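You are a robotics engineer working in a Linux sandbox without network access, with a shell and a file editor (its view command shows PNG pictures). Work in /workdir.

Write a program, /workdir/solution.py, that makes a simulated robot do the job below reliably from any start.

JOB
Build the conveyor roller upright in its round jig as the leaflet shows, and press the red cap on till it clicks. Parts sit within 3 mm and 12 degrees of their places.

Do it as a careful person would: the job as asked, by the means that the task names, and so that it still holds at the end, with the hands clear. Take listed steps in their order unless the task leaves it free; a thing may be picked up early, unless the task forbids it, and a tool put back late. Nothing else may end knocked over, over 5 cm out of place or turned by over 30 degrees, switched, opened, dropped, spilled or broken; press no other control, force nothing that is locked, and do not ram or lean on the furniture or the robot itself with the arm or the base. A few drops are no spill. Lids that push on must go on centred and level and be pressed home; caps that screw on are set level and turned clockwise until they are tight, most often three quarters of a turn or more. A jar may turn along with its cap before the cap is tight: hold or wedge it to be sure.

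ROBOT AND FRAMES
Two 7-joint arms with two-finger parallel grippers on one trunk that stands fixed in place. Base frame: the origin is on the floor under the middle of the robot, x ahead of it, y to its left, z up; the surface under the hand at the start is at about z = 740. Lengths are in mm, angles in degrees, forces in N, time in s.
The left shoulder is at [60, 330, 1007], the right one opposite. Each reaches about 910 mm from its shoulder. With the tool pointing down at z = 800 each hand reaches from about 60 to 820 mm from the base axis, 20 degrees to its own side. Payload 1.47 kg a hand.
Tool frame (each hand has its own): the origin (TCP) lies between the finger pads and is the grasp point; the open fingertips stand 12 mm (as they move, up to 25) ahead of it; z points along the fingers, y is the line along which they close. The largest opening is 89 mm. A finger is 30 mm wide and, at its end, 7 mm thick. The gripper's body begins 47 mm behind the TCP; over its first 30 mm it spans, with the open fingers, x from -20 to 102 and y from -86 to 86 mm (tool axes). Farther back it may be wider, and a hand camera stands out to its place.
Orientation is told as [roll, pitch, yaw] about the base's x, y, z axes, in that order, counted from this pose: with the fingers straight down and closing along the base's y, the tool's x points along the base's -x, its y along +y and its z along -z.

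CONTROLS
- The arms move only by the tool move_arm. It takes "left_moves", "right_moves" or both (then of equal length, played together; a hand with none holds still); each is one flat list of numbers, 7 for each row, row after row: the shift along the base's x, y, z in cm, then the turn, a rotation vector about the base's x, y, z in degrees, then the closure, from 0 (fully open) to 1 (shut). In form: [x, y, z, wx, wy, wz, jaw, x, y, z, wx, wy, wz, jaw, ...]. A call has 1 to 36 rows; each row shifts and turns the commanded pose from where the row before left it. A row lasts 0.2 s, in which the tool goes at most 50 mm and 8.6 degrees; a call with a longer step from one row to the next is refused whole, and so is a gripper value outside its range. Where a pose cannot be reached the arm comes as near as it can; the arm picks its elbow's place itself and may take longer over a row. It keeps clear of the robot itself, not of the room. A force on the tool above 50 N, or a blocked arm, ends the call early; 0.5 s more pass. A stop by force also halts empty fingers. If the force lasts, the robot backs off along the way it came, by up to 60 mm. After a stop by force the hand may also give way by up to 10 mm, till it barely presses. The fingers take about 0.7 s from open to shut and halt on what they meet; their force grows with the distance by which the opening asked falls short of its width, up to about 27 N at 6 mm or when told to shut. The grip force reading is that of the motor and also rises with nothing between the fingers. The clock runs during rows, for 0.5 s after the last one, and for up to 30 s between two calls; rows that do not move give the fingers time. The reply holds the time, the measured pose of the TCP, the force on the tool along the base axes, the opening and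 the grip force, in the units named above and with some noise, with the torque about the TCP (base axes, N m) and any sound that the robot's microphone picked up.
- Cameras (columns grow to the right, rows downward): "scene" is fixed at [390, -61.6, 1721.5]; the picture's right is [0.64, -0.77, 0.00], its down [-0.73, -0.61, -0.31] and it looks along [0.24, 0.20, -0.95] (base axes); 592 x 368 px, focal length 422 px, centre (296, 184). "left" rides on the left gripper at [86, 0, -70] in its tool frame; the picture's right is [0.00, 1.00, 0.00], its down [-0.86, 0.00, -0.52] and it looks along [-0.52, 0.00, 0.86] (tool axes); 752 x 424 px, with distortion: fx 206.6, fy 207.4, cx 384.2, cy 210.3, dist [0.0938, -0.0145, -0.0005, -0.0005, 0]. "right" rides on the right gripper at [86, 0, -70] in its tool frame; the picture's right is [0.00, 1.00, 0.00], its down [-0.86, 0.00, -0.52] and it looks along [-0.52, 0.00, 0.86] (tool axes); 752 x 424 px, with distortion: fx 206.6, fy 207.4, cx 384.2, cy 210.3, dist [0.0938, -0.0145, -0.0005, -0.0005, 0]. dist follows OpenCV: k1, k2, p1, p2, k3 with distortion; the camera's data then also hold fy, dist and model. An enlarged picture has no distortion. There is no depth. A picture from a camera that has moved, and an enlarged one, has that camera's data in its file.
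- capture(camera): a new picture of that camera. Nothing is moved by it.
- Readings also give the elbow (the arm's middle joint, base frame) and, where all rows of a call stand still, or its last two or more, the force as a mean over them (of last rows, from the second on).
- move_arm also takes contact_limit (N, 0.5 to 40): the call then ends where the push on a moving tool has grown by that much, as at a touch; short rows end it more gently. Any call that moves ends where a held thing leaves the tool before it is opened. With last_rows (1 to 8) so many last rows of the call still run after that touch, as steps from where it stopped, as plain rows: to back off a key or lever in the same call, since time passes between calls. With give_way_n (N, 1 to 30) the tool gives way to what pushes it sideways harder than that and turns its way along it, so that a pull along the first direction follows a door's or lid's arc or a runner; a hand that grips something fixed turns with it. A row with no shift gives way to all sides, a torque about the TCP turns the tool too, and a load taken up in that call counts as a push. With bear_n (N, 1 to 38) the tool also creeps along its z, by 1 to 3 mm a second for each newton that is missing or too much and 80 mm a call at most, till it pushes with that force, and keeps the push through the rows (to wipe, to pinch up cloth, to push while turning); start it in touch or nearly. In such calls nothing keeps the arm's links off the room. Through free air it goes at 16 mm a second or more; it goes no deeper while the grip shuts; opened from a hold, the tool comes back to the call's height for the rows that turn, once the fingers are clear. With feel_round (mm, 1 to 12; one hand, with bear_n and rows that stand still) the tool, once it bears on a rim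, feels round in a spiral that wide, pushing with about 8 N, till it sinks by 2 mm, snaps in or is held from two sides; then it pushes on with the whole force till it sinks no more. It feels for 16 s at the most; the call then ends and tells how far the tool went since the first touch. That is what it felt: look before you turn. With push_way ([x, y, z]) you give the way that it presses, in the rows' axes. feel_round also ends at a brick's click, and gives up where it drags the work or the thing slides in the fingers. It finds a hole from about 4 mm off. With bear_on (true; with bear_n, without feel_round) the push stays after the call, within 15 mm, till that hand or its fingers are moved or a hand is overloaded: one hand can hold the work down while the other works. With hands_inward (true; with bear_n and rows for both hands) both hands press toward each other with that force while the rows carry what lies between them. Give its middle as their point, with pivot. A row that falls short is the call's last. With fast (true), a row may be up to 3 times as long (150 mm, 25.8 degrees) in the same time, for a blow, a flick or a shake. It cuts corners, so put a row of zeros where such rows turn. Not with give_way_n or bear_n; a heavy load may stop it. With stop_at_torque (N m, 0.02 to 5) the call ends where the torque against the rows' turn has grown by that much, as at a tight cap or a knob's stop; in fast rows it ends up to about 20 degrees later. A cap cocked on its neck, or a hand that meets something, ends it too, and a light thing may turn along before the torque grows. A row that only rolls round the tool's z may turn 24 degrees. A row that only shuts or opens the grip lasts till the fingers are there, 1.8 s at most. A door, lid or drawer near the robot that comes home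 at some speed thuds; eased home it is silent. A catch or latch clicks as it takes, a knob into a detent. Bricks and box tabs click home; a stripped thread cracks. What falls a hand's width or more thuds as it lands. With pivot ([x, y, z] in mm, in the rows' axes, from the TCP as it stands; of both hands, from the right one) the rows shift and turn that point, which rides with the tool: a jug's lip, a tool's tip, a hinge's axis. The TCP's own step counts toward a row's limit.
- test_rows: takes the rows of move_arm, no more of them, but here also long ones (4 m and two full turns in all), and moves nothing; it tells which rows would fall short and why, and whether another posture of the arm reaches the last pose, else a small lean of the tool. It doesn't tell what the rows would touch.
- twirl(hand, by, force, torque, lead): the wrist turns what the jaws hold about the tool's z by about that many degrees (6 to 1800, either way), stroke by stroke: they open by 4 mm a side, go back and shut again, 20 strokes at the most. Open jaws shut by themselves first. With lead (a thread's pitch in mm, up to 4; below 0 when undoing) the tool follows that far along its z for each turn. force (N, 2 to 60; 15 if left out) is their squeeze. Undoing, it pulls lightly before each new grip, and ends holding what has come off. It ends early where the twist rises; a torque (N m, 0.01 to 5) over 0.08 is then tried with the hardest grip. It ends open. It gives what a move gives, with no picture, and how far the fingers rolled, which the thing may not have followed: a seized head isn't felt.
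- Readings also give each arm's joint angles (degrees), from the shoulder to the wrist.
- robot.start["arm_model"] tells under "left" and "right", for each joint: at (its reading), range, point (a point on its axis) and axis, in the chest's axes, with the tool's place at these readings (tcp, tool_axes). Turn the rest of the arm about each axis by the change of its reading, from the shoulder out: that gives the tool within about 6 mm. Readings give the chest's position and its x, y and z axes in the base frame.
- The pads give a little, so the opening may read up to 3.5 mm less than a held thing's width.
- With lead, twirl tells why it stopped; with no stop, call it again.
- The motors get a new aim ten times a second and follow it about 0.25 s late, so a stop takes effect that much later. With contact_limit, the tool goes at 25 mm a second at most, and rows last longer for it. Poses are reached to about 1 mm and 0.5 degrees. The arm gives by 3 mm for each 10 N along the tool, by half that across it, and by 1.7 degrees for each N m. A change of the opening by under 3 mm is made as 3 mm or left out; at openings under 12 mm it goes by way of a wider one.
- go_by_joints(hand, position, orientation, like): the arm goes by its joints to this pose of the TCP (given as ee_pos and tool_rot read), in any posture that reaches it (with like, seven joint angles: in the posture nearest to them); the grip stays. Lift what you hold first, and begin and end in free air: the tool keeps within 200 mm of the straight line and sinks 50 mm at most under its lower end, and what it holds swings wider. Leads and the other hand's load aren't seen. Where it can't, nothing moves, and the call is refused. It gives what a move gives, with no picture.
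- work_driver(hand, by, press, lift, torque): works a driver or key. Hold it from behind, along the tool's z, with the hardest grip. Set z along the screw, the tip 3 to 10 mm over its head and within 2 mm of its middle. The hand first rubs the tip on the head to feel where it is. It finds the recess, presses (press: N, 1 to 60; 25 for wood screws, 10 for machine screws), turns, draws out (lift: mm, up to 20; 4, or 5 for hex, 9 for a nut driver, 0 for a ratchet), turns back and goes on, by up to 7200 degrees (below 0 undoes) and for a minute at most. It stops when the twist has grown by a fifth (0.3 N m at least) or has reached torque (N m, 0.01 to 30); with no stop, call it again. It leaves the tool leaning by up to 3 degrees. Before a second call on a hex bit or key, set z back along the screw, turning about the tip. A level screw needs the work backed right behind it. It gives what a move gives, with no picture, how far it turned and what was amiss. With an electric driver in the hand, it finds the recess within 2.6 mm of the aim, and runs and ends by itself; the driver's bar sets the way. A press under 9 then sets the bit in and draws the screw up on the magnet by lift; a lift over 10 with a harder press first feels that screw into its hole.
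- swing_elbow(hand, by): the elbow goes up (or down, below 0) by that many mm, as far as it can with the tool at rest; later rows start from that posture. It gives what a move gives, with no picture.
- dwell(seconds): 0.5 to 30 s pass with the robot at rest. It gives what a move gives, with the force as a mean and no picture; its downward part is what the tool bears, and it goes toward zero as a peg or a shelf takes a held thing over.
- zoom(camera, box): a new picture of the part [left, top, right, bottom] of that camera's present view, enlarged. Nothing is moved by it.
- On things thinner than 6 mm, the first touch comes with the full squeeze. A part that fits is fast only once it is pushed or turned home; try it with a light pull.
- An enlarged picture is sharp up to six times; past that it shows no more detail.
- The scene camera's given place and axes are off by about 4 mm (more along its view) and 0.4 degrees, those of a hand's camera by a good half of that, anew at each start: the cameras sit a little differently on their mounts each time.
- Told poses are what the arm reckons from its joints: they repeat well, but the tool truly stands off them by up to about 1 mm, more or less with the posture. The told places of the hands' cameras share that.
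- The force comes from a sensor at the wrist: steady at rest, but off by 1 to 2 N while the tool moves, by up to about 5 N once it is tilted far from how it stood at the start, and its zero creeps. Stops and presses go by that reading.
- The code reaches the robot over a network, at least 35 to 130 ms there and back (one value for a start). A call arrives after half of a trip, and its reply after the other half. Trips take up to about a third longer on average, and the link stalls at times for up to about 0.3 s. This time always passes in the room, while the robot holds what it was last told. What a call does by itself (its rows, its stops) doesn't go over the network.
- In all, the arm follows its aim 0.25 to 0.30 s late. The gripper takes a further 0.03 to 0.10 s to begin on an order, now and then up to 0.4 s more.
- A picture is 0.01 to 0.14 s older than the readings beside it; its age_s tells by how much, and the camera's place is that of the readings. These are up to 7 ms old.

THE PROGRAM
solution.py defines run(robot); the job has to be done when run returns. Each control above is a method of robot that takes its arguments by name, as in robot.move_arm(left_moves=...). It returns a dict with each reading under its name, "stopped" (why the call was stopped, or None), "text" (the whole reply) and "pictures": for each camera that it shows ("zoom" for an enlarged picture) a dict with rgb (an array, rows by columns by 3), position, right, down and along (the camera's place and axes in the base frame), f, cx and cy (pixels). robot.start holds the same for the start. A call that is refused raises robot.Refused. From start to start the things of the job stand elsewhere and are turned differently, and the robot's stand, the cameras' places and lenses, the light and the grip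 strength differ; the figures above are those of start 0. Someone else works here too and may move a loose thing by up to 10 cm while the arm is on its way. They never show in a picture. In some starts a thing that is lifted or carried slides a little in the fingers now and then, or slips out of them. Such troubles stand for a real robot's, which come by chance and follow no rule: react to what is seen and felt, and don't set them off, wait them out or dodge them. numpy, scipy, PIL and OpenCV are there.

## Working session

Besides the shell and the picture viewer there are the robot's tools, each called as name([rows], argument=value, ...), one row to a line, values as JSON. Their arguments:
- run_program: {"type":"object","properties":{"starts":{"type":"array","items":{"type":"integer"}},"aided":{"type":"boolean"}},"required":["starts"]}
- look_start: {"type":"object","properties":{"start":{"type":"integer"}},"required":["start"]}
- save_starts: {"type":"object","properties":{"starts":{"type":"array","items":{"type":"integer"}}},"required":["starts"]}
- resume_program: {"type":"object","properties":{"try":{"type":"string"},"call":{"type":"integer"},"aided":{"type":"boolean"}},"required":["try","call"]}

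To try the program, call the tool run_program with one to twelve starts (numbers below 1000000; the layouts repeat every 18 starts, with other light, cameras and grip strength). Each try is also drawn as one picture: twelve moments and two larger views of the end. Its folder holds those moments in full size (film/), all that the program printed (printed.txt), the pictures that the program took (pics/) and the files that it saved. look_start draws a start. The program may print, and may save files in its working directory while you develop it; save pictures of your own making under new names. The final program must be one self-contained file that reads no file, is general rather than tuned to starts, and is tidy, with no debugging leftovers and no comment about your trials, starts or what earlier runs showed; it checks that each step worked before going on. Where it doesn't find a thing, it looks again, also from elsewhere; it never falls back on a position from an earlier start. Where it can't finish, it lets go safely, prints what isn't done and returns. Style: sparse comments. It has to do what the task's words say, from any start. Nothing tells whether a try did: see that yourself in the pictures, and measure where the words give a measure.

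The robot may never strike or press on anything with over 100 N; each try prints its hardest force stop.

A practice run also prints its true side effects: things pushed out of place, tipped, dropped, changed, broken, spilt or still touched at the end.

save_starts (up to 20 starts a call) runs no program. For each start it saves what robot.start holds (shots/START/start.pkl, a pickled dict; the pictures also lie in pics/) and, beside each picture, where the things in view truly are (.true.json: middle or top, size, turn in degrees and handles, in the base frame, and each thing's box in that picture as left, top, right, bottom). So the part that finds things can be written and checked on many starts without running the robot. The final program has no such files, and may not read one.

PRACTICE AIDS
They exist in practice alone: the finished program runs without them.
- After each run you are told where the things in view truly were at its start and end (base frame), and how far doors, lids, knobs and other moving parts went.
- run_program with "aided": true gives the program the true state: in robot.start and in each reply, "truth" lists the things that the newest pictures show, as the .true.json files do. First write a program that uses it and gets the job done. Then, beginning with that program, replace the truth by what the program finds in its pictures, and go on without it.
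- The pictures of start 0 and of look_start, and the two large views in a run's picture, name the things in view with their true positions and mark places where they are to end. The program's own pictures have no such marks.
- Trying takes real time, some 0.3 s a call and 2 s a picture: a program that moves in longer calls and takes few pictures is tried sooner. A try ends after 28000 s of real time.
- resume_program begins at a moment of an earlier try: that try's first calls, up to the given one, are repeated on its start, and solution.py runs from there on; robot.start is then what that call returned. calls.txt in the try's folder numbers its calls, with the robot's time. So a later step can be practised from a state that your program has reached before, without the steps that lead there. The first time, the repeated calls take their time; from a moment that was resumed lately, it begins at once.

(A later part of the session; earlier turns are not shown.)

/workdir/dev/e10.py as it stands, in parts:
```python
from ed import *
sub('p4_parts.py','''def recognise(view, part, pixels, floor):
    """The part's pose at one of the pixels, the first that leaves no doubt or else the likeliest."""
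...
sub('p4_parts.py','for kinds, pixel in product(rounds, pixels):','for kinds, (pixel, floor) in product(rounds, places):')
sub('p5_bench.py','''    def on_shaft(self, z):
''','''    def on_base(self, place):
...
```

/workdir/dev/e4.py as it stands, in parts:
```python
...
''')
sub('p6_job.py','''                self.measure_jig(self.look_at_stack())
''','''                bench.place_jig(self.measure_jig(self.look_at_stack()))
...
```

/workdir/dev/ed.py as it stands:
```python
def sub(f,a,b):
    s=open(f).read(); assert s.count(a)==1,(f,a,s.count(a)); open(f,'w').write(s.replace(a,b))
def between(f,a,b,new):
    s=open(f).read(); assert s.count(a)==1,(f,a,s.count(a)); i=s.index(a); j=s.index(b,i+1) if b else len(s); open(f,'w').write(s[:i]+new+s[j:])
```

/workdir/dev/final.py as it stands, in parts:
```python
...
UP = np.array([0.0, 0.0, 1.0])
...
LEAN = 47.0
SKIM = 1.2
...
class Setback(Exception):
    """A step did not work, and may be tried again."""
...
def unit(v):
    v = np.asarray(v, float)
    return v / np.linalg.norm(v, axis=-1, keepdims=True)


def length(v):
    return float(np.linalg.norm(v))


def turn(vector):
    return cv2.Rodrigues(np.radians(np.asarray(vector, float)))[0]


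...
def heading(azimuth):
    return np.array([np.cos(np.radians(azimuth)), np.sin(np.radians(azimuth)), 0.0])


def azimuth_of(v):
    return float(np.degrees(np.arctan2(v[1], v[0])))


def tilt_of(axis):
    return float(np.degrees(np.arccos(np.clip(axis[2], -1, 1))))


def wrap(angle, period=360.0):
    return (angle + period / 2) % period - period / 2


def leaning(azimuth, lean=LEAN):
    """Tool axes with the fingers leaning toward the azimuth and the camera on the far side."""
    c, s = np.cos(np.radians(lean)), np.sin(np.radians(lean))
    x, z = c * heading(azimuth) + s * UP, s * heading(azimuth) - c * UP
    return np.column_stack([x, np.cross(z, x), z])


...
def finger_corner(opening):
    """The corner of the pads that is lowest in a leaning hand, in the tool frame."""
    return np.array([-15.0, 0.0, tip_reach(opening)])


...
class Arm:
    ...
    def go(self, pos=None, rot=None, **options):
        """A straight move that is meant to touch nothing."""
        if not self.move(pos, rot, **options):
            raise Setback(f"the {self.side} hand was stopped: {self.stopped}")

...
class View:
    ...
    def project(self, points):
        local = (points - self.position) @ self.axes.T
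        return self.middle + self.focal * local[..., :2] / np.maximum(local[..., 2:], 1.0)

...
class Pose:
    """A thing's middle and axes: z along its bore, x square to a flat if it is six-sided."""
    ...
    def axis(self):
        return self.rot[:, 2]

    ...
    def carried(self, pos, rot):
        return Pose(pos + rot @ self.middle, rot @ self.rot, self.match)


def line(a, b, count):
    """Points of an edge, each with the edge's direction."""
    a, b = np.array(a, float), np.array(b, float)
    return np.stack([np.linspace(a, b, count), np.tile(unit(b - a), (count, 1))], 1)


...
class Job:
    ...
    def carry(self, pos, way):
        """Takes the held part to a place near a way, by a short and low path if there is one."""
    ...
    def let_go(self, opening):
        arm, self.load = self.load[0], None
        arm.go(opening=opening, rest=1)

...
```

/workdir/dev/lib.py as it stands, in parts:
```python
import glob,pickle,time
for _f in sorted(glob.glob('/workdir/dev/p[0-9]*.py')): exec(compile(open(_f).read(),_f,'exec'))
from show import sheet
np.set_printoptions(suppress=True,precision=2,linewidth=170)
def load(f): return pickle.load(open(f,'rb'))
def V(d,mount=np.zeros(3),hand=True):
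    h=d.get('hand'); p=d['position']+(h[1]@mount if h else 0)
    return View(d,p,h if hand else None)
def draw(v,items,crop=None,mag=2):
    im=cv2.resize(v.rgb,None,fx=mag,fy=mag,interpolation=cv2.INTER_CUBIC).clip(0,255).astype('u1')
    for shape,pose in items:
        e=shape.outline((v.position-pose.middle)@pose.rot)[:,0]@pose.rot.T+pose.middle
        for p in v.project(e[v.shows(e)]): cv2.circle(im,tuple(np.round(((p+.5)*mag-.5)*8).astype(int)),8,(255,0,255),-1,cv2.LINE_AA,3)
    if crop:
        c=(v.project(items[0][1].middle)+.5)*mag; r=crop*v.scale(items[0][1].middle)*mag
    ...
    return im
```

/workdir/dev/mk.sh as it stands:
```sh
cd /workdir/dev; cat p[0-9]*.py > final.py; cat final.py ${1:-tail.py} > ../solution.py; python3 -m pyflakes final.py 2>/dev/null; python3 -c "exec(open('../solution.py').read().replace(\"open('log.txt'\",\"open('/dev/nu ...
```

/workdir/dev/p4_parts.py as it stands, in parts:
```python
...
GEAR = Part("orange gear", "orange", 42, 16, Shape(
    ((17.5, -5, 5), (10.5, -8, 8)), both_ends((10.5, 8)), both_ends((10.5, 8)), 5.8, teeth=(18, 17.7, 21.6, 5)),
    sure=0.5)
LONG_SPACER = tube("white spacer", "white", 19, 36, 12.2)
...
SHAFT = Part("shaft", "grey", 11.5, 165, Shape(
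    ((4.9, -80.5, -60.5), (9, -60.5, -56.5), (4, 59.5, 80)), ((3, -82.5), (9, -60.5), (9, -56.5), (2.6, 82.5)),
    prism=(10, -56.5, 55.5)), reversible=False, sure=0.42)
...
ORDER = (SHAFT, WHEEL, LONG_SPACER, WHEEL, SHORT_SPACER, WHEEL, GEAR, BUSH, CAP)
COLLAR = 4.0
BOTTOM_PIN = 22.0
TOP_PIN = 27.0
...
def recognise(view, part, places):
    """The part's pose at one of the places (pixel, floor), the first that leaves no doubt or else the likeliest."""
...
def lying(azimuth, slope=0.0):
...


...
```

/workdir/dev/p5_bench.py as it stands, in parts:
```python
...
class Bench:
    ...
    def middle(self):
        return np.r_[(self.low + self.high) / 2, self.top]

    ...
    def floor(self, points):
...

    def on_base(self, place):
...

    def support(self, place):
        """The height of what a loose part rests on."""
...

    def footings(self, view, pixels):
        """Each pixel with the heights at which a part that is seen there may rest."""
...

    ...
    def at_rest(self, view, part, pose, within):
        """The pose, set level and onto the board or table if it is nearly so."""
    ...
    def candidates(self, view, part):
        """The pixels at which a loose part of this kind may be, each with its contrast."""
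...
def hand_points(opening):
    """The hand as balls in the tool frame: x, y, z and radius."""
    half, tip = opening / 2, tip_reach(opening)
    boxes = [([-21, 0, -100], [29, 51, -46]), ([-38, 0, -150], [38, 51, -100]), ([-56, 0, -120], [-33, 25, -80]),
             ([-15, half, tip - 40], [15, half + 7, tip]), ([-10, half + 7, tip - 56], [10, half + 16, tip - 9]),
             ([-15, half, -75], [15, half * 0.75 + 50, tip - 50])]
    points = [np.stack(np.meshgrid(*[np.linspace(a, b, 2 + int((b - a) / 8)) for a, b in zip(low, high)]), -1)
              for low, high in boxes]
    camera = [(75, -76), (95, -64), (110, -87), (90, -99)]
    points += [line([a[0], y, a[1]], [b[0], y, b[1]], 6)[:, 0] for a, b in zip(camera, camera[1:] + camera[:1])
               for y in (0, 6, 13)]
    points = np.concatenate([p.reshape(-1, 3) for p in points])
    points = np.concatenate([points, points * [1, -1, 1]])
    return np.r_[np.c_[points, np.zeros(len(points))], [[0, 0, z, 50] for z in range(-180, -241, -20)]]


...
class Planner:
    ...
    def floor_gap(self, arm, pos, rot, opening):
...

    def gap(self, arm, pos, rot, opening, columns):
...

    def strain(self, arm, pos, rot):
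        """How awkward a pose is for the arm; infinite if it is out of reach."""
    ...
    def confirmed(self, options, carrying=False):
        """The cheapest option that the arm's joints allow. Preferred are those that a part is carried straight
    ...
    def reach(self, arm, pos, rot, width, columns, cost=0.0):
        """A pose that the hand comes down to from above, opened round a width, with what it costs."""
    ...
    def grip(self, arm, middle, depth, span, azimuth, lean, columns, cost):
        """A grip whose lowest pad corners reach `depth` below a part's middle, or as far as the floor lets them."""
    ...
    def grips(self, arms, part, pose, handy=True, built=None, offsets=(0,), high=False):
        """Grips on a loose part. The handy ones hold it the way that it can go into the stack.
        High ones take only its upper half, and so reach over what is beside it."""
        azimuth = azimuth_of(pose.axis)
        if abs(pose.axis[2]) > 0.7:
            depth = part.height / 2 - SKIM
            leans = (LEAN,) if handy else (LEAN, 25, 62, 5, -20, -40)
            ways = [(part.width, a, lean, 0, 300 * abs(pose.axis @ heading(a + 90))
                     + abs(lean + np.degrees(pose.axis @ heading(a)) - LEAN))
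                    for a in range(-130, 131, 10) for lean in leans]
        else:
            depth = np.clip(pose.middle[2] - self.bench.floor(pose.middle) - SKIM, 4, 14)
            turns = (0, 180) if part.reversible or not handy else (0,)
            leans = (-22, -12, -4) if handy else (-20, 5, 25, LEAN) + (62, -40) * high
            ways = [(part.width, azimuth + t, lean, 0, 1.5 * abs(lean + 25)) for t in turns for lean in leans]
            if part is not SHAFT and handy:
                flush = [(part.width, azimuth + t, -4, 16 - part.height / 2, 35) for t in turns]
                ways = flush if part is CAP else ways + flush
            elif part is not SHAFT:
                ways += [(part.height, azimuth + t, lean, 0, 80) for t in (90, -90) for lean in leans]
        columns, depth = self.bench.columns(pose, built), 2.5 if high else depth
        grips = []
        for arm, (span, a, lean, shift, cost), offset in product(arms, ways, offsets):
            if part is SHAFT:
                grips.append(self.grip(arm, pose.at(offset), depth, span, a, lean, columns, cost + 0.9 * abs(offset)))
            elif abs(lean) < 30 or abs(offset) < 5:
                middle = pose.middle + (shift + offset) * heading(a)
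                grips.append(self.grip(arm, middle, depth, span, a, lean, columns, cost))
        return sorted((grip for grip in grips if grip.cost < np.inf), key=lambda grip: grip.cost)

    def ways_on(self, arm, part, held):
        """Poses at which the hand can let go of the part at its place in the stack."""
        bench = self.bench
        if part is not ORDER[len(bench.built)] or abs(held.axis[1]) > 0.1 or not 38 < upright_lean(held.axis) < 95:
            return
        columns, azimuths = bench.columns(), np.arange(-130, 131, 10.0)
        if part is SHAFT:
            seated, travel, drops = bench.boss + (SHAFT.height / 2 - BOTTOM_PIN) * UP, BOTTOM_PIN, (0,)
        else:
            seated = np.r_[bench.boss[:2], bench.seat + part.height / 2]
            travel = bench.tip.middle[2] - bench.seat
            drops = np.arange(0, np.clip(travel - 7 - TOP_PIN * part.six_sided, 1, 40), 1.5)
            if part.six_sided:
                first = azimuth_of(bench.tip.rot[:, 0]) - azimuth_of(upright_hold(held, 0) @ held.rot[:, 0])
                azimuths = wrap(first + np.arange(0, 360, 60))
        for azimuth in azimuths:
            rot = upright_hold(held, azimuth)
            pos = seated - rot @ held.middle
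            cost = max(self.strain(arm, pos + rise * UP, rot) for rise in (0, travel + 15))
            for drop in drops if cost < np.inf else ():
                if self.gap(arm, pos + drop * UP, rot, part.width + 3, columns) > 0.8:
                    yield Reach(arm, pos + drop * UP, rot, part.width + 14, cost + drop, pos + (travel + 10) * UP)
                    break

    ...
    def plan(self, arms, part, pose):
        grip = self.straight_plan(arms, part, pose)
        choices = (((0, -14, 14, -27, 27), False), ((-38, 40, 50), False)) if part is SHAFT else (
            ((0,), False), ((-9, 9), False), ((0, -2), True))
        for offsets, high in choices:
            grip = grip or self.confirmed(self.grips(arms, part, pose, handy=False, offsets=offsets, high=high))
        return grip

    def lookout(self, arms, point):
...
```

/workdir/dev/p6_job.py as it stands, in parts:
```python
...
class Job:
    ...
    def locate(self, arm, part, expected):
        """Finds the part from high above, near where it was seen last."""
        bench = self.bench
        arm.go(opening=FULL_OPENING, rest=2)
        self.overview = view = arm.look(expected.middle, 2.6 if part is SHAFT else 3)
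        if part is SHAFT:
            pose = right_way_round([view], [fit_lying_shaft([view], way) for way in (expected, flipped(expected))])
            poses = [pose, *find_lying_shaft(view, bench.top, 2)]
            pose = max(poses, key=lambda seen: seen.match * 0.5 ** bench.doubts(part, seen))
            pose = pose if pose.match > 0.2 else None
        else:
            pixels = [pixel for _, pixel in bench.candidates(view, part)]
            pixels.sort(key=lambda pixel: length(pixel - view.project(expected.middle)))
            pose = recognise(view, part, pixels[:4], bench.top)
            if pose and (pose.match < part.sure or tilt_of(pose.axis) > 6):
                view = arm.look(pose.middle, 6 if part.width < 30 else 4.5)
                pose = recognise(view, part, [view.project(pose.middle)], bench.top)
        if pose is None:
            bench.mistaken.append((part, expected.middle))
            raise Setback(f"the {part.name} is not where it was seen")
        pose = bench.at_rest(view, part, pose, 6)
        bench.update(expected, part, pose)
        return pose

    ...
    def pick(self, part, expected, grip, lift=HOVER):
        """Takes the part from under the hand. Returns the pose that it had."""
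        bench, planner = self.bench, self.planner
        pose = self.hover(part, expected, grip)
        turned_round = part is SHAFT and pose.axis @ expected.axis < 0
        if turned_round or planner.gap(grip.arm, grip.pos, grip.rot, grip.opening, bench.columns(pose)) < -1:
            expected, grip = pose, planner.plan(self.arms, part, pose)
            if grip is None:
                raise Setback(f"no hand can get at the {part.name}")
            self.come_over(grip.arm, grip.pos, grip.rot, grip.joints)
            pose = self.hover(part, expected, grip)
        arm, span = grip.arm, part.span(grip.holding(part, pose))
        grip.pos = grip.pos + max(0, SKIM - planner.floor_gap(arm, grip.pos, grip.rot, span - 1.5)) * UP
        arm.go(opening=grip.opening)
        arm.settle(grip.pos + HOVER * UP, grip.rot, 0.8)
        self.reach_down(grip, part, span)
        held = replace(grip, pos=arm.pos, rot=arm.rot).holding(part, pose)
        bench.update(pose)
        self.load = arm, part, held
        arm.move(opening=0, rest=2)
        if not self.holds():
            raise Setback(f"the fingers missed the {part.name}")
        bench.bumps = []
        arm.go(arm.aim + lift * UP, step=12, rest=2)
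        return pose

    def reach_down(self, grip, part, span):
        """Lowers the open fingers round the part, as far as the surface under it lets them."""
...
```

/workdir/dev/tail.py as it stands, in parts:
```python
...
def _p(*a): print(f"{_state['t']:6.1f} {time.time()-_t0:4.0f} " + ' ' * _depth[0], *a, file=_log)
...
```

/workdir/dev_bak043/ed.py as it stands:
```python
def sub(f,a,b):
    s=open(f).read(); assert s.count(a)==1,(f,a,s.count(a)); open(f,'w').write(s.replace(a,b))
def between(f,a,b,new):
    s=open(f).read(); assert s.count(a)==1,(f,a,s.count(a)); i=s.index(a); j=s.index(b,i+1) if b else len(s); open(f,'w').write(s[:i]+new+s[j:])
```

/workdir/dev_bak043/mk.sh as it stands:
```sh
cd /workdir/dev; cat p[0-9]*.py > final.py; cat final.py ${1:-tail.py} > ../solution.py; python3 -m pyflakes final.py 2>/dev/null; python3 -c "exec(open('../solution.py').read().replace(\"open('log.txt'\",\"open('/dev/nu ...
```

```bash
cd /workdir/dev && cat > e11.py <<'E'
from ed import *
sub('p4_parts.py','COLLAR = 4.0\n','JIG_BASE_HEIGHT = 18.0\nJIG_BOSS_RADIUS = 16.0\nCOLLAR = 4.0\n')
sub('p5_bench.py','np.clip(pose.middle[2] - self.bench.floor(pose.middle) - SKIM, 4, 14)','np.clip(pose.middle[2] - self.bench.support(pose.middle) - SKIM, 4, 14)')
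sub('p5_bench.py','''    def ways_on(self, arm, part, held):
''','''    def edge_grips(self, arms, part, pose):
        """Grips in which the pads' front edge only just passes the part's middle, for a part close to the stack."""
        if abs(pose.axis[2]) > 0.7:
            ways = [(part.width, azimuth, bite) for azimuth in range(-130, 131, 10) for bite in (6, 3.5, 1.5)]
        else:
            ways = [(part.height if t % 180 else part.width, azimuth_of(pose.axis) + t, bite)
                    for t in range(0, 360, 90) for bite in (3, 0, -3)]
        depth = np.clip(pose.middle[2] - self.bench.support(pose.middle) - 2, 4, 14)
        columns, grips = self.bench.columns(pose), []
        for arm, (span, azimuth, bite), lean in product(arms, ways, (LEAN, 62, 74)):
            corner = pose.middle - depth * UP + (bite - depth / np.tan(np.radians(lean))) * heading(azimuth)
            rot = leaning(azimuth, lean)
            pos = corner - rot @ finger_corner(span - 1.5)
            if self.strain(arm, pos, rot) < np.inf and self.floor_gap(arm, pos, rot, span - 1.5) > SKIM:
                grips.append(self.reach(arm, pos, rot, span, columns, lean - 12 * bite))
        return [grip for grip in grips if grip.cost < np.inf]

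    def ways_on(self, arm, part, held):
''')
sub('p5_bench.py','''offsets=offsets, high=high))
        return grip
''','''offsets=offsets, high=high))
        return grip if grip or part is SHAFT else self.confirmed(self.edge_grips(arms, part, pose))
''')
sub('p6_job.py','recognise(view, part, pixels[:4], bench.top)','recognise(view, part, bench.footings(view, pixels[:4]))')
sub('p6_job.py','recognise(view, part, [view.project(pose.middle)], bench.top)','recognise(view, part, bench.footings(view, [view.project(pose.middle)]))')
sub('p6_job.py','''        bench.bumps = []
        arm.go(arm.aim + lift * UP, step=12, rest=2)
''','''        bench.bumps = []
        if part is not SHAFT and bench.on_base(pose.middle):
            arm.go(arm.aim + 2 * UP + 12 * unit((pose.middle - bench.boss) * [1, 1, 0]), step=4)
        arm.go(arm.aim + lift * UP, step=12, rest=2)
''')
E
python3 e11.py; sh mk.sh; cat > t_base2.py <<'E'
from lib import *
import pickle
vs=load('/workdir/runs/043_start30/views.pkl')
import os
st=[f for f in glob.glob('/workdir/shots/*/start.pkl')]
class R: pass
r=R(); r.start=load(st[0])
job=Job(r); b=job.bench
b.top=745.9; b.low=np.array([525.9,-308.4]); b.high=np.array([827.3,388.9])
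b.jig=Pose(np.array([676.3,-53.5,766.4])); b.tip=Pose(b.boss+143*UP); b.built=list(ORDER[:2])
for i in (32,37,42,47):
    v=V(vs[i]); px=[p for _,p in b.candidates(v,LONG_SPACER)]
    px.sort(key=lambda p: length(p-v.project(np.array([643,-53,764]))))
    t=time.time(); p=recognise(v,LONG_SPACER,b.footings(v,px[:4])); q=b.at_rest(v,LONG_SPACER,p,6)
    print(i,p.middle,tilt_of(p.axis),p.match,q.middle,time.time()-t)
def show(g): return 'None' if g is None else f"{g.arm.side[0]} az {wrap(azimuth_of(np.cross(g.rot[:,1],UP))+180):.0f} lean {np.degrees(np.arctan2(g.rot[2,0],-g.rot[2,2])):.0f} c {g.cost:.0f}"
t=time.time(); print(show(job.planner.plan(job.arms,LONG_SPACER,q)),time.time()-t)
for n in (2,4,6,7,8):
    part=ORDER[n]; b.built=list(ORDER[:n])
    for lie in (None,0,90,45):
        row=[]
        for rr,az in ((31,180),(34,180),(38,180),(42,180),(36,130),(36,240),(38,90),(53,180)):
            if part is GEAR: rr+=8
            m=b.boss*[1,1,0]+rr*heading(az); s=b.support(m)
            pose=Pose(m+(s+part.height/2)*UP) if lie is None else Pose(m+(s+part.width/2)*UP,lying(az+lie))
            row.append(show(job.planner.plan(job.arms,part,pose)))
        print(part.name,lie,row)
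E
python3 t_base2.py
```

```text
32 [642.65 -53.82 782.87] 1.477735901644188 0.7995968149530497 [643.01 -53.92 781.9 ] 0.25988078117370605
37 [642.52 -54.05 783.29] 2.3297562369014027 0.7919867321993257 [643.07 -53.91 781.9 ] 0.23755407333374023
42 [642.68 -53.96 783.44] 1.8726994186742796 0.7876935877029556 [643.12 -53.88 781.9 ] 0.24602651596069336
47 [642.03 -52.85 782.61] 3.9730796507631054 0.8012893622264444 [642.64 -53.66 781.9 ] 0.23906540870666504
l az 0 lean 5 c 97 1.1276400089263916
white spacer None ['r az 0 lean 74 c 80', 'l az 0 lean 5 c 95', 'r az -10 lean 5 c 79', 'l az 0 lean 5 c 78', 'l az -60 lean 5 c 103', 'r az 60 lean 5 c 94', 'l az -70 lean 5 c 121', 'r az 0 lean 47 c 24']
white spacer 0 ['r az 0 lean 74 c 118', 'l az 0 lean 5 c 93', 'l az 0 lean 5 c 87', 'l az 0 lean 5 c 99', 'r az 130 lean -20 c 111', 'r az 60 lean 5 c 97', 'l az 90 lean -20 c 108', 'r az 0 lean 62 c 172']
white spacer 90 ['r az 0 lean 62 c 116', 'l az 0 lean 5 c 128', 'r az 0 lean 47 c 121', 'r az 0 lean 47 c 120', 'l az -50 lean 47 c 152', 'r az 60 lean 47 c 148', 'l az -90 lean 47 c 172', 'r az 0 lean 62 c 103']
white spacer 45 ['None', 'None', 'None', 'r az 45 lean 74 c 201', 'None', 'None', 'None', 'None']
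blue spacer None ['r az 0 lean 74 c 102', 'r az 0 lean 74 c 76', 'r az 0 lean 62 c 58', 'r az 0 lean 62 c 41', 'r az 130 lean -20 c 165', 'r az -110 lean -20 c 194', 'l az 90 lean -20 c 161', 'r az 0 lean 47 c 42']
blue spacer 0 ['r az 0 lean 74 c 118', 'r az 0 lean 74 c 82', 'r az 0 lean 62 c 173', 'r az 0 lean 47 c 152', 'r az 130 lean -20 c 111', 'r az 60 lean 74 c 112', 'l az 90 lean -20 c 108', 'r az 0 lean 62 c 172']
blue spacer 90 ['r az 0 lean 74 c 87', 'r az 0 lean 74 c 82', 'r az 0 lean 62 c 118', 'r az 0 lean 62 c 102', 'r az 130 lean -20 c 182', 'r az 60 lean 62 c 155', 'l az 90 lean -20 c 178', 'r az 0 lean 62 c 121']
blue spacer 45 ['None', 'None', 'None', 'r az 45 lean 74 c 201', 'None', 'None', 'None', 'None']
orange gear None ['r az 0 lean 47 c 47', 'r az 0 lean 47 c 40', 'r az 0 lean 62 c 58', 'r az 0 lean 62 c 62', 'l az -60 lean 47 c 59', 'r az 60 lean 47 c 58', 'l az -90 lean 62 c 113', 'r az 0 lean 47 c 26']
orange gear 0 ['r az 0 lean 47 c 130', 'r az 0 lean 47 c 120', 'r az 0 lean 47 c 152', 'r az 0 lean 47 c 151', 'r az 130 lean -20 c 111', 'r az 60 lean 47 c 145', 'l az -90 lean 47 c 206', 'r az 0 lean 47 c 125']
orange gear 90 ['r az 0 lean 62 c 123', 'r az 0 lean 62 c 110', 'r az 0 lean 47 c 116', 'r az 0 lean 47 c 100', 'r az 130 lean -20 c 188', 'r az 60 lean 62 c 130', 'l az -90 lean 47 c 170', 'r az 0 lean 47 c 107']
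orange gear 45 ['r az 45 lean 74 c 177', 'r az 45 lean 74 c 166', 'None', 'None', 'l az -5 lean 74 c 119', 'r az 15 lean 74 c 147', 'None', 'l az -45 lean 25 c 180']
yellow bush None ['r az 0 lean 74 c 102', 'r az 0 lean 74 c 76', 'r az 0 lean 62 c 53', 'r az 0 lean 62 c 61', 'l az -50 lean 62 c 86', 'r az 60 lean 62 c 90', 'l az -90 lean 62 c 108', 'r az 0 lean 47 c 45']
yellow bush 0 ['r az 0 lean 74 c 85', 'r az 0 lean 74 c 82', 'r az 0 lean 62 c 169', 'r az 0 lean 47 c 148', 'l az -50 lean 62 c 201', 'r az 60 lean 62 c 205', 'l az -90 lean 62 c 223', 'r az 0 lean 47 c 149']
yellow bush 90 ['r az 0 lean 74 c 121', 'r az 0 lean 74 c 85', 'r az 0 lean 62 c 70', 'r az 0 lean 62 c 113', 'l az -50 lean 74 c 104', 'r az 60 lean 74 c 112', 'l az -90 lean 62 c 125', 'r az 0 lean 62 c 115']
yellow bush 45 ['None', 'None', 'None', 'r az 45 lean 74 c 177', 'None', 'None', 'None', 'None']
red cap None ['None', 'r az 0 lean 74 c 100', 'r az 0 lean 62 c 63', 'r az 0 lean 62 c 45', 'l az -50 lean 74 c 98', 'r az 60 lean 74 c 106', 'l az -90 lean 62 c 117', 'r az 0 lean 62 c 62']
red cap 0 ['r az 0 lean 74 c 122', 'r az 0 lean 74 c 86', 'r az 0 lean 62 c 178', 'r az 0 lean 62 c 161', 'l az -50 lean 74 c 104', 'r az 60 lean 74 c 112', 'l az -90 lean 62 c 233', 'r az 0 lean 62 c 177']
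red cap 90 ['r az 0 lean 74 c 155', 'r az 0 lean 74 c 119', 'r az 0 lean 74 c 83', 'r az 0 lean 62 c 113', 'l az -50 lean 74 c 104', 'r az 60 lean 74 c 112', 'l az -90 lean 74 c 138', 'r az 0 lean 62 c 129']
red cap 45 ['None', 'None', 'None', 'r az 45 lean 74 c 201', 'None', 'None', 'None', 'None']
```

```bash
cd /workdir && ls runs/043_start30/film runs/043_start35/film | head -40; python3 - <<'E'
import cv2,glob,numpy as np
fs=sorted(glob.glob('runs/043_start30/film/*'))
a=cv2.imread(fs[2]); print(a.shape,fs[2]); b=cv2.imread(fs[9]); c=cv2.imread(fs[6])
h,w=a.shape[:2]
def crop(im,x,y): 
    x=int(x*w/320); y=int(y*h/200); r=int(45*w/320); return cv2.resize(im[y-r:y+r,x-r:x+r],(420,420),interpolation=cv2.INTER_CUBIC)
cv2.imwrite('dev/o.png',np.hstack([crop(a,140,90),crop(b,130,130),crop(c,170,95)]))
E
```

```text
runs/043_start30/film:
00_0s.png
01_24s.png
02_48s.png
03_101s.png
04_135s.png
05_167s.png
06_209s.png
07_263s.png
08_334s.png
09_416s.png
10_522s.png
11_619s.png

runs/043_start35/film:
00_0s.png
01_25s.png
02_48s.png
03_107s.png
04_138s.png
05_176s.png
06_222s.png
07_281s.png
08_349s.png
09_459s.png
10_571s.png
11_695s.png
(400, 640, 3) runs/043_start30/film/02_48s.png
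```

View /workdir/dev/o.png

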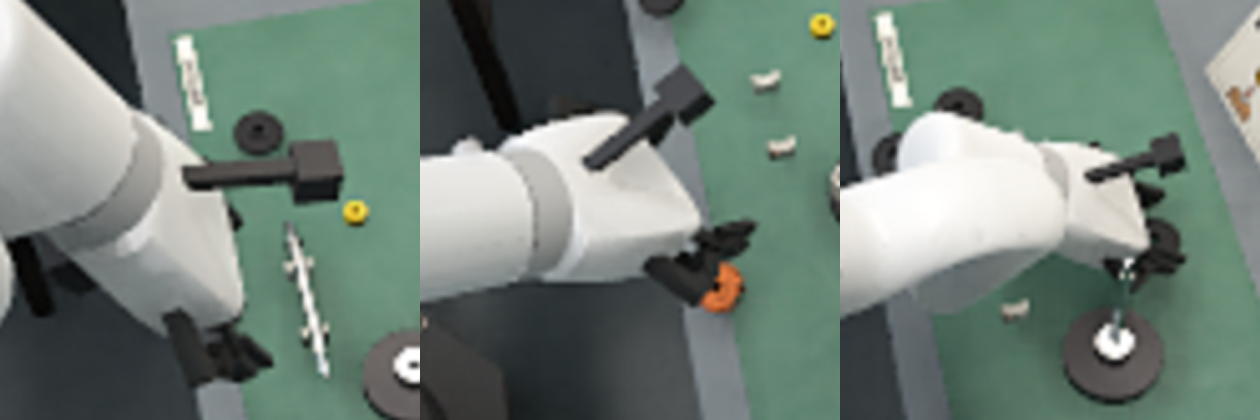

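```bash
cd /workdir/dev && cat > e12.py <<'E'
from ed import *
sub('p5_bench.py','''    camera = [(75, -76), (95, -64), (110, -87), (90, -99)]
    points += [line([a[0], y, a[1]], [b[0], y, b[1]], 6)[:, 0] for a, b in zip(camera, camera[1:] + camera[:1])
               for y in (0, 6, 13)]
''','''    camera = [(75, -76), (95, -64), (110, -87), (90, -99)]
    points += [line([a[0], y, a[1]], [b[0], y, b[1]], 6)[:, 0] for a, b in zip(camera, camera[1:] + camera[:1])
               for y in (0, 6, 13)]
    points += [line([29, y, -100], [80, y, -83], 8)[:, 0] for y in (0, 7)]
''')
E
python3 e12.py; python3 t_base2.py | sed -n 5,14p
cat tail.py > tailbase.py; cat >> tailbase.py <<'E'

# ================= development only: let go of parts over the jig's base, to exercise the recovery
_thread = Job.thread
_rng = None
def _thread2(self, way):
    global _rng
    arm, part, held = self.load
    bench = self.bench
    if _rng is None: _rng = np.random.default_rng(int(abs(bench.jig.middle[:2]).sum() * 1000))
    done = _state.setdefault('drops', {})
    if done.get(part.name, 0) < 1 and _rng.random() < DROP_P.get(part.colour, 0):
        done[part.name] = 1
        ahead = unit(way.rot[:, 2] * [1, 1, 0])
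        place = bench.boss - turn(UP * _rng.uniform(-30, 30)) @ ahead * (26.5 + part.width / 2 + _rng.uniform(0, 3))
        pos = np.r_[(place - way.rot @ held.middle)[:2], bench.tip.middle[2] + 30]
        self.carry(pos, way)
        rims = lambda p: part.rims(held.carried(p, way.rot))
        while self.planner.gap(arm, pos - 2 * UP, way.rot, part.width + 8, bench.columns()) > 1.5 and rims(pos)[:, 2].min() > bench.top + 22: pos = pos - 2 * UP
        arm.go(pos, step=15, rest=2)
        _p('DROPPING', part.name, np.round(held.carried(arm.pos, arm.rot).middle), 'boss', np.round(bench.boss))
        self.let_go(part.width + 8)
        raise Setback('dropped on purpose')
    return _thread(self, way)
Job.thread = _thread2
DROP_P = {'white': 1, 'blue': 1, 'orange': 0.3, 'yellow': 0.7, 'red': 0.7}
E
sh mk.sh tailbase.py
```

```text
r az 0 lean 62 c 61 2.3380439281463623
white spacer None ['r az 0 lean 74 c 80', 'r az 0 lean 62 c 60', 'r az 0 lean 62 c 52', 'r az -30 lean 5 c 104', 'r az 130 lean -20 c 171', 'r az 60 lean 62 c 81', 'l az 90 lean -20 c 167', 'r az 0 lean 47 c 24']
white spacer 0 ['r az 0 lean 74 c 118', 'r az 0 lean 74 c 82', 'r az 0 lean 62 c 173', 'r az 0 lean 47 c 152', 'r az 130 lean -20 c 111', 'r az 60 lean 74 c 112', 'l az 90 lean -20 c 108', 'r az 0 lean 62 c 172']
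white spacer 90 ['r az 0 lean 62 c 116', 'r az 0 lean 62 c 106', 'r az 0 lean 47 c 121', 'r az 0 lean 47 c 120', 'l az -50 lean 47 c 152', 'r az 60 lean 47 c 148', 'l az -90 lean 47 c 172', 'r az 0 lean 62 c 103']
white spacer 45 ['None', 'None', 'None', 'r az 45 lean 74 c 201', 'None', 'None', 'None', 'None']
blue spacer None ['r az 0 lean 74 c 102', 'r az 0 lean 74 c 76', 'r az 0 lean 62 c 58', 'r az 0 lean 62 c 41', 'r az 130 lean -20 c 165', 'r az -110 lean -20 c 194', 'l az 90 lean -20 c 161', 'r az 0 lean 47 c 42']
blue spacer 0 ['r az 0 lean 74 c 118', 'r az 0 lean 74 c 82', 'r az 0 lean 62 c 173', 'r az 0 lean 47 c 152', 'r az 130 lean -20 c 111', 'r az 60 lean 74 c 112', 'l az 90 lean -20 c 108', 'r az 0 lean 62 c 172']
blue spacer 90 ['r az 0 lean 74 c 87', 'r az 0 lean 74 c 82', 'r az 0 lean 62 c 118', 'r az 0 lean 62 c 102', 'r az 130 lean -20 c 182', 'r az 60 lean 62 c 155', 'l az 90 lean -20 c 178', 'r az 0 lean 62 c 121']
blue spacer 45 ['None', 'None', 'None', 'r az 45 lean 74 c 201', 'None', 'None', 'None', 'None']
orange gear None ['r az 0 lean 47 c 47', 'r az 0 lean 47 c 40', 'r az 0 lean 62 c 58', 'r az 0 lean 62 c 62', 'l az -60 lean 47 c 59', 'r az 60 lean 47 c 58', 'l az -90 lean 62 c 113', 'r az 0 lean 47 c 26']
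```

run_program(starts=[30,35,44,46], aided=true)

```text
start 30: the program ran to its end; ended at 1000 s after 558 calls; force stops 0; side effects: none; picture: runs/044_start30/film.png
truly, at the start (base frame, mm): round roller jig middle [676.0, -54.0, 766.0], turned -90.0 degrees; six-sided roller shaft middle [600.0, 39.0, 767.0], turned -80.0 degrees; black conveyor wheel middle [593.0, 238.0, 753.0], turned 93.0 degrees; long white spacer middle [537.0, 119.0, 764.0], turned -14.0 degrees; black conveyor wheel middle [522.0, 197.0, 752.0], turned -97.0 degrees; short blue spacer middle [713.0, -264.0, 757.0], turned 25.0 degrees; black conveyor wheel middle [519.0, 55.0, 752.0], turned 149.0 degrees; orange drive gear middle [521.0, -113.0, 753.0], turned 161.0 degrees; yellow bearing bush middle [666.0, 126.0, 753.0], turned -59.0 degrees; red retaining cap middle [727.0, -179.0, 753.0], turned -73.0 degrees; blue resist-coated plate middle [192.0, 660.0, 1052.0], turned -90.0 degrees; blue resist-coated plate middle [162.0, 660.0, 1052.0], turned -90.0 degrees
truly, at the end (base frame, mm): round roller jig middle [676.0, -54.0, 766.0], turned -90.0 degrees; six-sided roller shaft middle [676.0, -54.0, 847.0], turned -10.0 degrees; black conveyor wheel middle [676.0, -54.0, 884.0], turned 52.0 degrees; long white spacer middle [677.0, -54.0, 823.0], turned -10.0 degrees; black conveyor wheel middle [676.0, -54.0, 848.0], turned -69.0 degrees; short blue spacer middle [676.0, -54.0, 866.0], turned 35.0 degrees; black conveyor wheel middle [677.0, -54.0, 798.0], turned 173.0 degrees; orange drive gear middle [677.0, -54.0, 899.0], turned 170.0 degrees; yellow bearing bush middle [676.0, -54.0, 914.0], turned -70.0 degrees; red retaining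 cap middle [676.0, -54.0, 929.0], turned -48.0 degrees; plate cassette middle [140.0, 660.0, 979.0], turned -90.0 degrees
Setback: dropped on purpose.
Setback: dropped on purpose.
Setback: the left hand was stopped: stopped in row 7 (left hand): the held thing left the tool; the commanded pose is now the measured one.

start 35: the program ran to its end; ended at 1201 s after 674 calls; force stops 0; side effects: none; picture: runs/044_start35/film.png
truly, at the start (base frame, mm): round roller jig middle [480.0, -244.0, 766.0], turned -95.0 degrees; six-sided roller shaft middle [550.0, -11.0, 767.0], turned -25.0 degrees; black conveyor wheel middle [664.0, -10.0, 753.0], turned -94.0 degrees; long white spacer middle [615.0, -80.0, 764.0], turned -4.0 degrees; black conveyor wheel middle [480.0, 140.0, 753.0], turned -77.0 degrees; short blue spacer middle [632.0, -284.0, 757.0], turned -70.0 degrees; black conveyor wheel middle [587.0, 322.0, 753.0], turned 140.0 degrees; orange drive gear middle [477.0, -17.0, 754.0], turned 162.0 degrees; yellow bearing bush middle [766.0, -41.0, 753.0], turned -64.0 degrees; red retaining cap middle [699.0, -81.0, 753.0], turned -13.0 degrees; roller kit board middle [625.0, -10.0, 754.0], turned -90.0 degrees
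truly, at the end (base frame, mm): round roller jig middle [480.0, -244.0, 766.0], turned -95.0 degrees; six-sided roller shaft middle [480.0, -244.0, 847.0], turned -79.0 degrees; black conveyor wheel middle [480.0, -244.0, 798.0], turned -138.0 degrees; long white spacer middle [481.0, -244.0, 823.0], turned -15.0 degrees; black conveyor wheel middle [480.0, -244.0, 848.0], turned -80.0 degrees; short blue spacer middle [480.0, -244.0, 866.0], turned 135.0 degrees; black conveyor wheel middle [480.0, -245.0, 884.0], turned 42.0 degrees; orange drive gear middle [480.0, -244.0, 899.0], turned -141.0 degrees; yellow bearing bush middle [480.0, -244.0, 914.0], turned -37.0 degrees; red retaining cap middle [480.0, -244.0, 929.0], turned -62.0 degrees; blue resist-coated plate middle [172.0, 610.0, 1052.0], turned -90.0 degrees; blue resist-coated plate middle [142.0, 610.0, 1052.0], turned -90.0 degrees; blue resist-coated plate middle [112.0, 610.0, 1052.0], turned -90.0 degrees; plate cassette middle [90.0, 610.0, 979.0], turned -90.0 degrees
Setback: dropped on purpose.
Setback: the white spacer is not where it was seen.
Setback: dropped on purpose.
Setback: the right hand was stopped: stopped in row 10 (right hand): the held thing left the tool; the commanded pose is now the measured one.
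Setback: dropped on purpose.
Setback: dropped on purpose.

start 44: the program ran to its end; ended at 1329 s after 762 calls; force stops 0; side effects: none; picture: runs/044_start44/film.png
truly, at the start (base frame, mm): round roller jig middle [794.0, -88.0, 766.0], turned 85.0 degrees; six-sided roller shaft middle [600.0, -11.0, 767.0], turned -135.0 degrees; black conveyor wheel middle [592.0, 216.0, 753.0], turned -113.0 degrees; long white spacer middle [741.0, -270.0, 764.0], turned 9.0 degrees; black conveyor wheel middle [678.0, 108.0, 753.0], turned 77.0 degrees; short blue spacer middle [542.0, 61.0, 757.0], turned 145.0 degrees; black conveyor wheel middle [680.0, 270.0, 753.0], turned -23.0 degrees; orange drive gear middle [516.0, -172.0, 751.0], turned -63.0 degrees; yellow bearing bush middle [606.0, -138.0, 753.0], turned 42.0 degrees; red retaining cap middle [705.0, -211.0, 753.0], turned -64.0 degrees; roller kit board middle [675.0, -10.0, 754.0], turned -90.0 degrees
truly, at the end (base frame, mm): round roller jig middle [794.0, -88.0, 766.0], turned 85.0 degrees; six-sided roller shaft middle [794.0, -88.0, 847.0], turned 3.0 degrees; black conveyor wheel middle [794.0, -88.0, 848.0], turned -174.0 degrees; long white spacer middle [794.0, -88.0, 823.0], turned -169.0 degrees; black conveyor wheel middle [794.0, -88.0, 798.0], turned 64.0 degrees; short blue spacer middle [794.0, -88.0, 866.0], turned 135.0 degrees; black conveyor wheel middle [795.0, -88.0, 884.0], turned -58.0 degrees; orange drive gear middle [794.0, -88.0, 899.0], turned -180.0 degrees; yellow bearing bush middle [794.0, -88.0, 914.0], turned 42.0 degrees; red retaining cap middle [794.0, -88.0, 929.0], turned 74.0 degrees
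Setback: dropped on purpose.
Setback: dropped on purpose.
Setback: the left hand was stopped: stopped in row 4 (left hand): the held thing left the tool; the commanded pose is now the measured one.
Setback: dropped on purpose.
Setback: dropped on purpose.
Setback: dropped on purpose.
Setback: no hand can get at the red cap.
Setback: no hand can get at the red cap.
Setback: no hand can get at the red cap.
Setback: no hand can get at the red cap.
Setback: no hand can get at the red cap.
Setback: no hand can get at the red cap.

start 46: the program ran to its end; ended at 1241 s after 684 calls; force stops 0; side effects: none; picture: runs/044_start46/film.png
truly, at the start (base frame, mm): round roller jig middle [575.0, 197.0, 766.0], turned -14.0 degrees; six-sided roller shaft middle [600.0, -11.0, 767.0], turned -53.0 degrees; black conveyor wheel middle [542.0, 85.0, 753.0], turned -55.0 degrees; long white spacer middle [572.0, -138.0, 764.0], turned 59.0 degrees; black conveyor wheel middle [700.0, 68.0, 753.0], turned 169.0 degrees; short blue spacer middle [615.0, -230.0, 757.0], turned 146.0 degrees; black conveyor wheel middle [538.0, -4.0, 753.0], turned 104.0 degrees; orange drive gear middle [520.0, -196.0, 753.0], turned 148.0 degrees; yellow bearing bush middle [684.0, -303.0, 753.0], turned 126.0 degrees; red retaining cap middle [842.0, -85.0, 748.0], turned 96.0 degrees; roller kit board middle [675.0, -10.0, 754.0], turned -90.0 degrees; blue resist-coated plate middle [222.0, 610.0, 1052.0], turned -90.0 degrees; blue resist-coated plate middle [192.0, 610.0, 1052.0], turned -90.0 degrees; blue resist-coated plate middle [162.0, 610.0, 1052.0], turned -90.0 degrees; plate cassette middle [140.0, 610.0, 979.0], turned -90.0 degrees
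truly, at the end (base frame, mm): round roller jig middle [575.0, 197.0, 766.0], turned -14.0 degrees; six-sided roller shaft middle [575.0, 197.0, 847.0], turned 15.0 degrees; black conveyor wheel middle [575.0, 196.0, 798.0], turned 17.0 degrees; long white spacer middle [575.0, 196.0, 823.0], turned 174.0 degrees; black conveyor wheel middle [575.0, 197.0, 848.0], turned 132.0 degrees; short blue spacer middle [576.0, 196.0, 866.0], turned -126.0 degrees; black conveyor wheel middle [575.0, 197.0, 884.0], turned 134.0 degrees; orange drive gear middle [575.0, 196.0, 899.0], turned 135.0 degrees; yellow bearing bush middle [575.0, 197.0, 914.0], turned 24.0 degrees; red retaining cap middle [600.0, 182.0, 771.0], turned 129.0 degrees; plate cassette middle [140.0, 610.0, 979.0], turned -90.0 degrees
Setback: dropped on purpose.
Setback: dropped on purpose.
Setback: dropped on purpose.
Setback: dropped on purpose.
Setback: no hand can get at the red cap.
Setback: no hand can get at the red cap.
Setback: no hand can get at the red cap.
Setback: no hand can get at the red cap.
Setback: no hand can get at the red cap.
Setback: no hand can get at the red cap.
Setback: no hand can get at the red cap.
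Setback: no hand can get at the red cap.
Setback: no hand can get at the red cap.
Not done: red cap.
```

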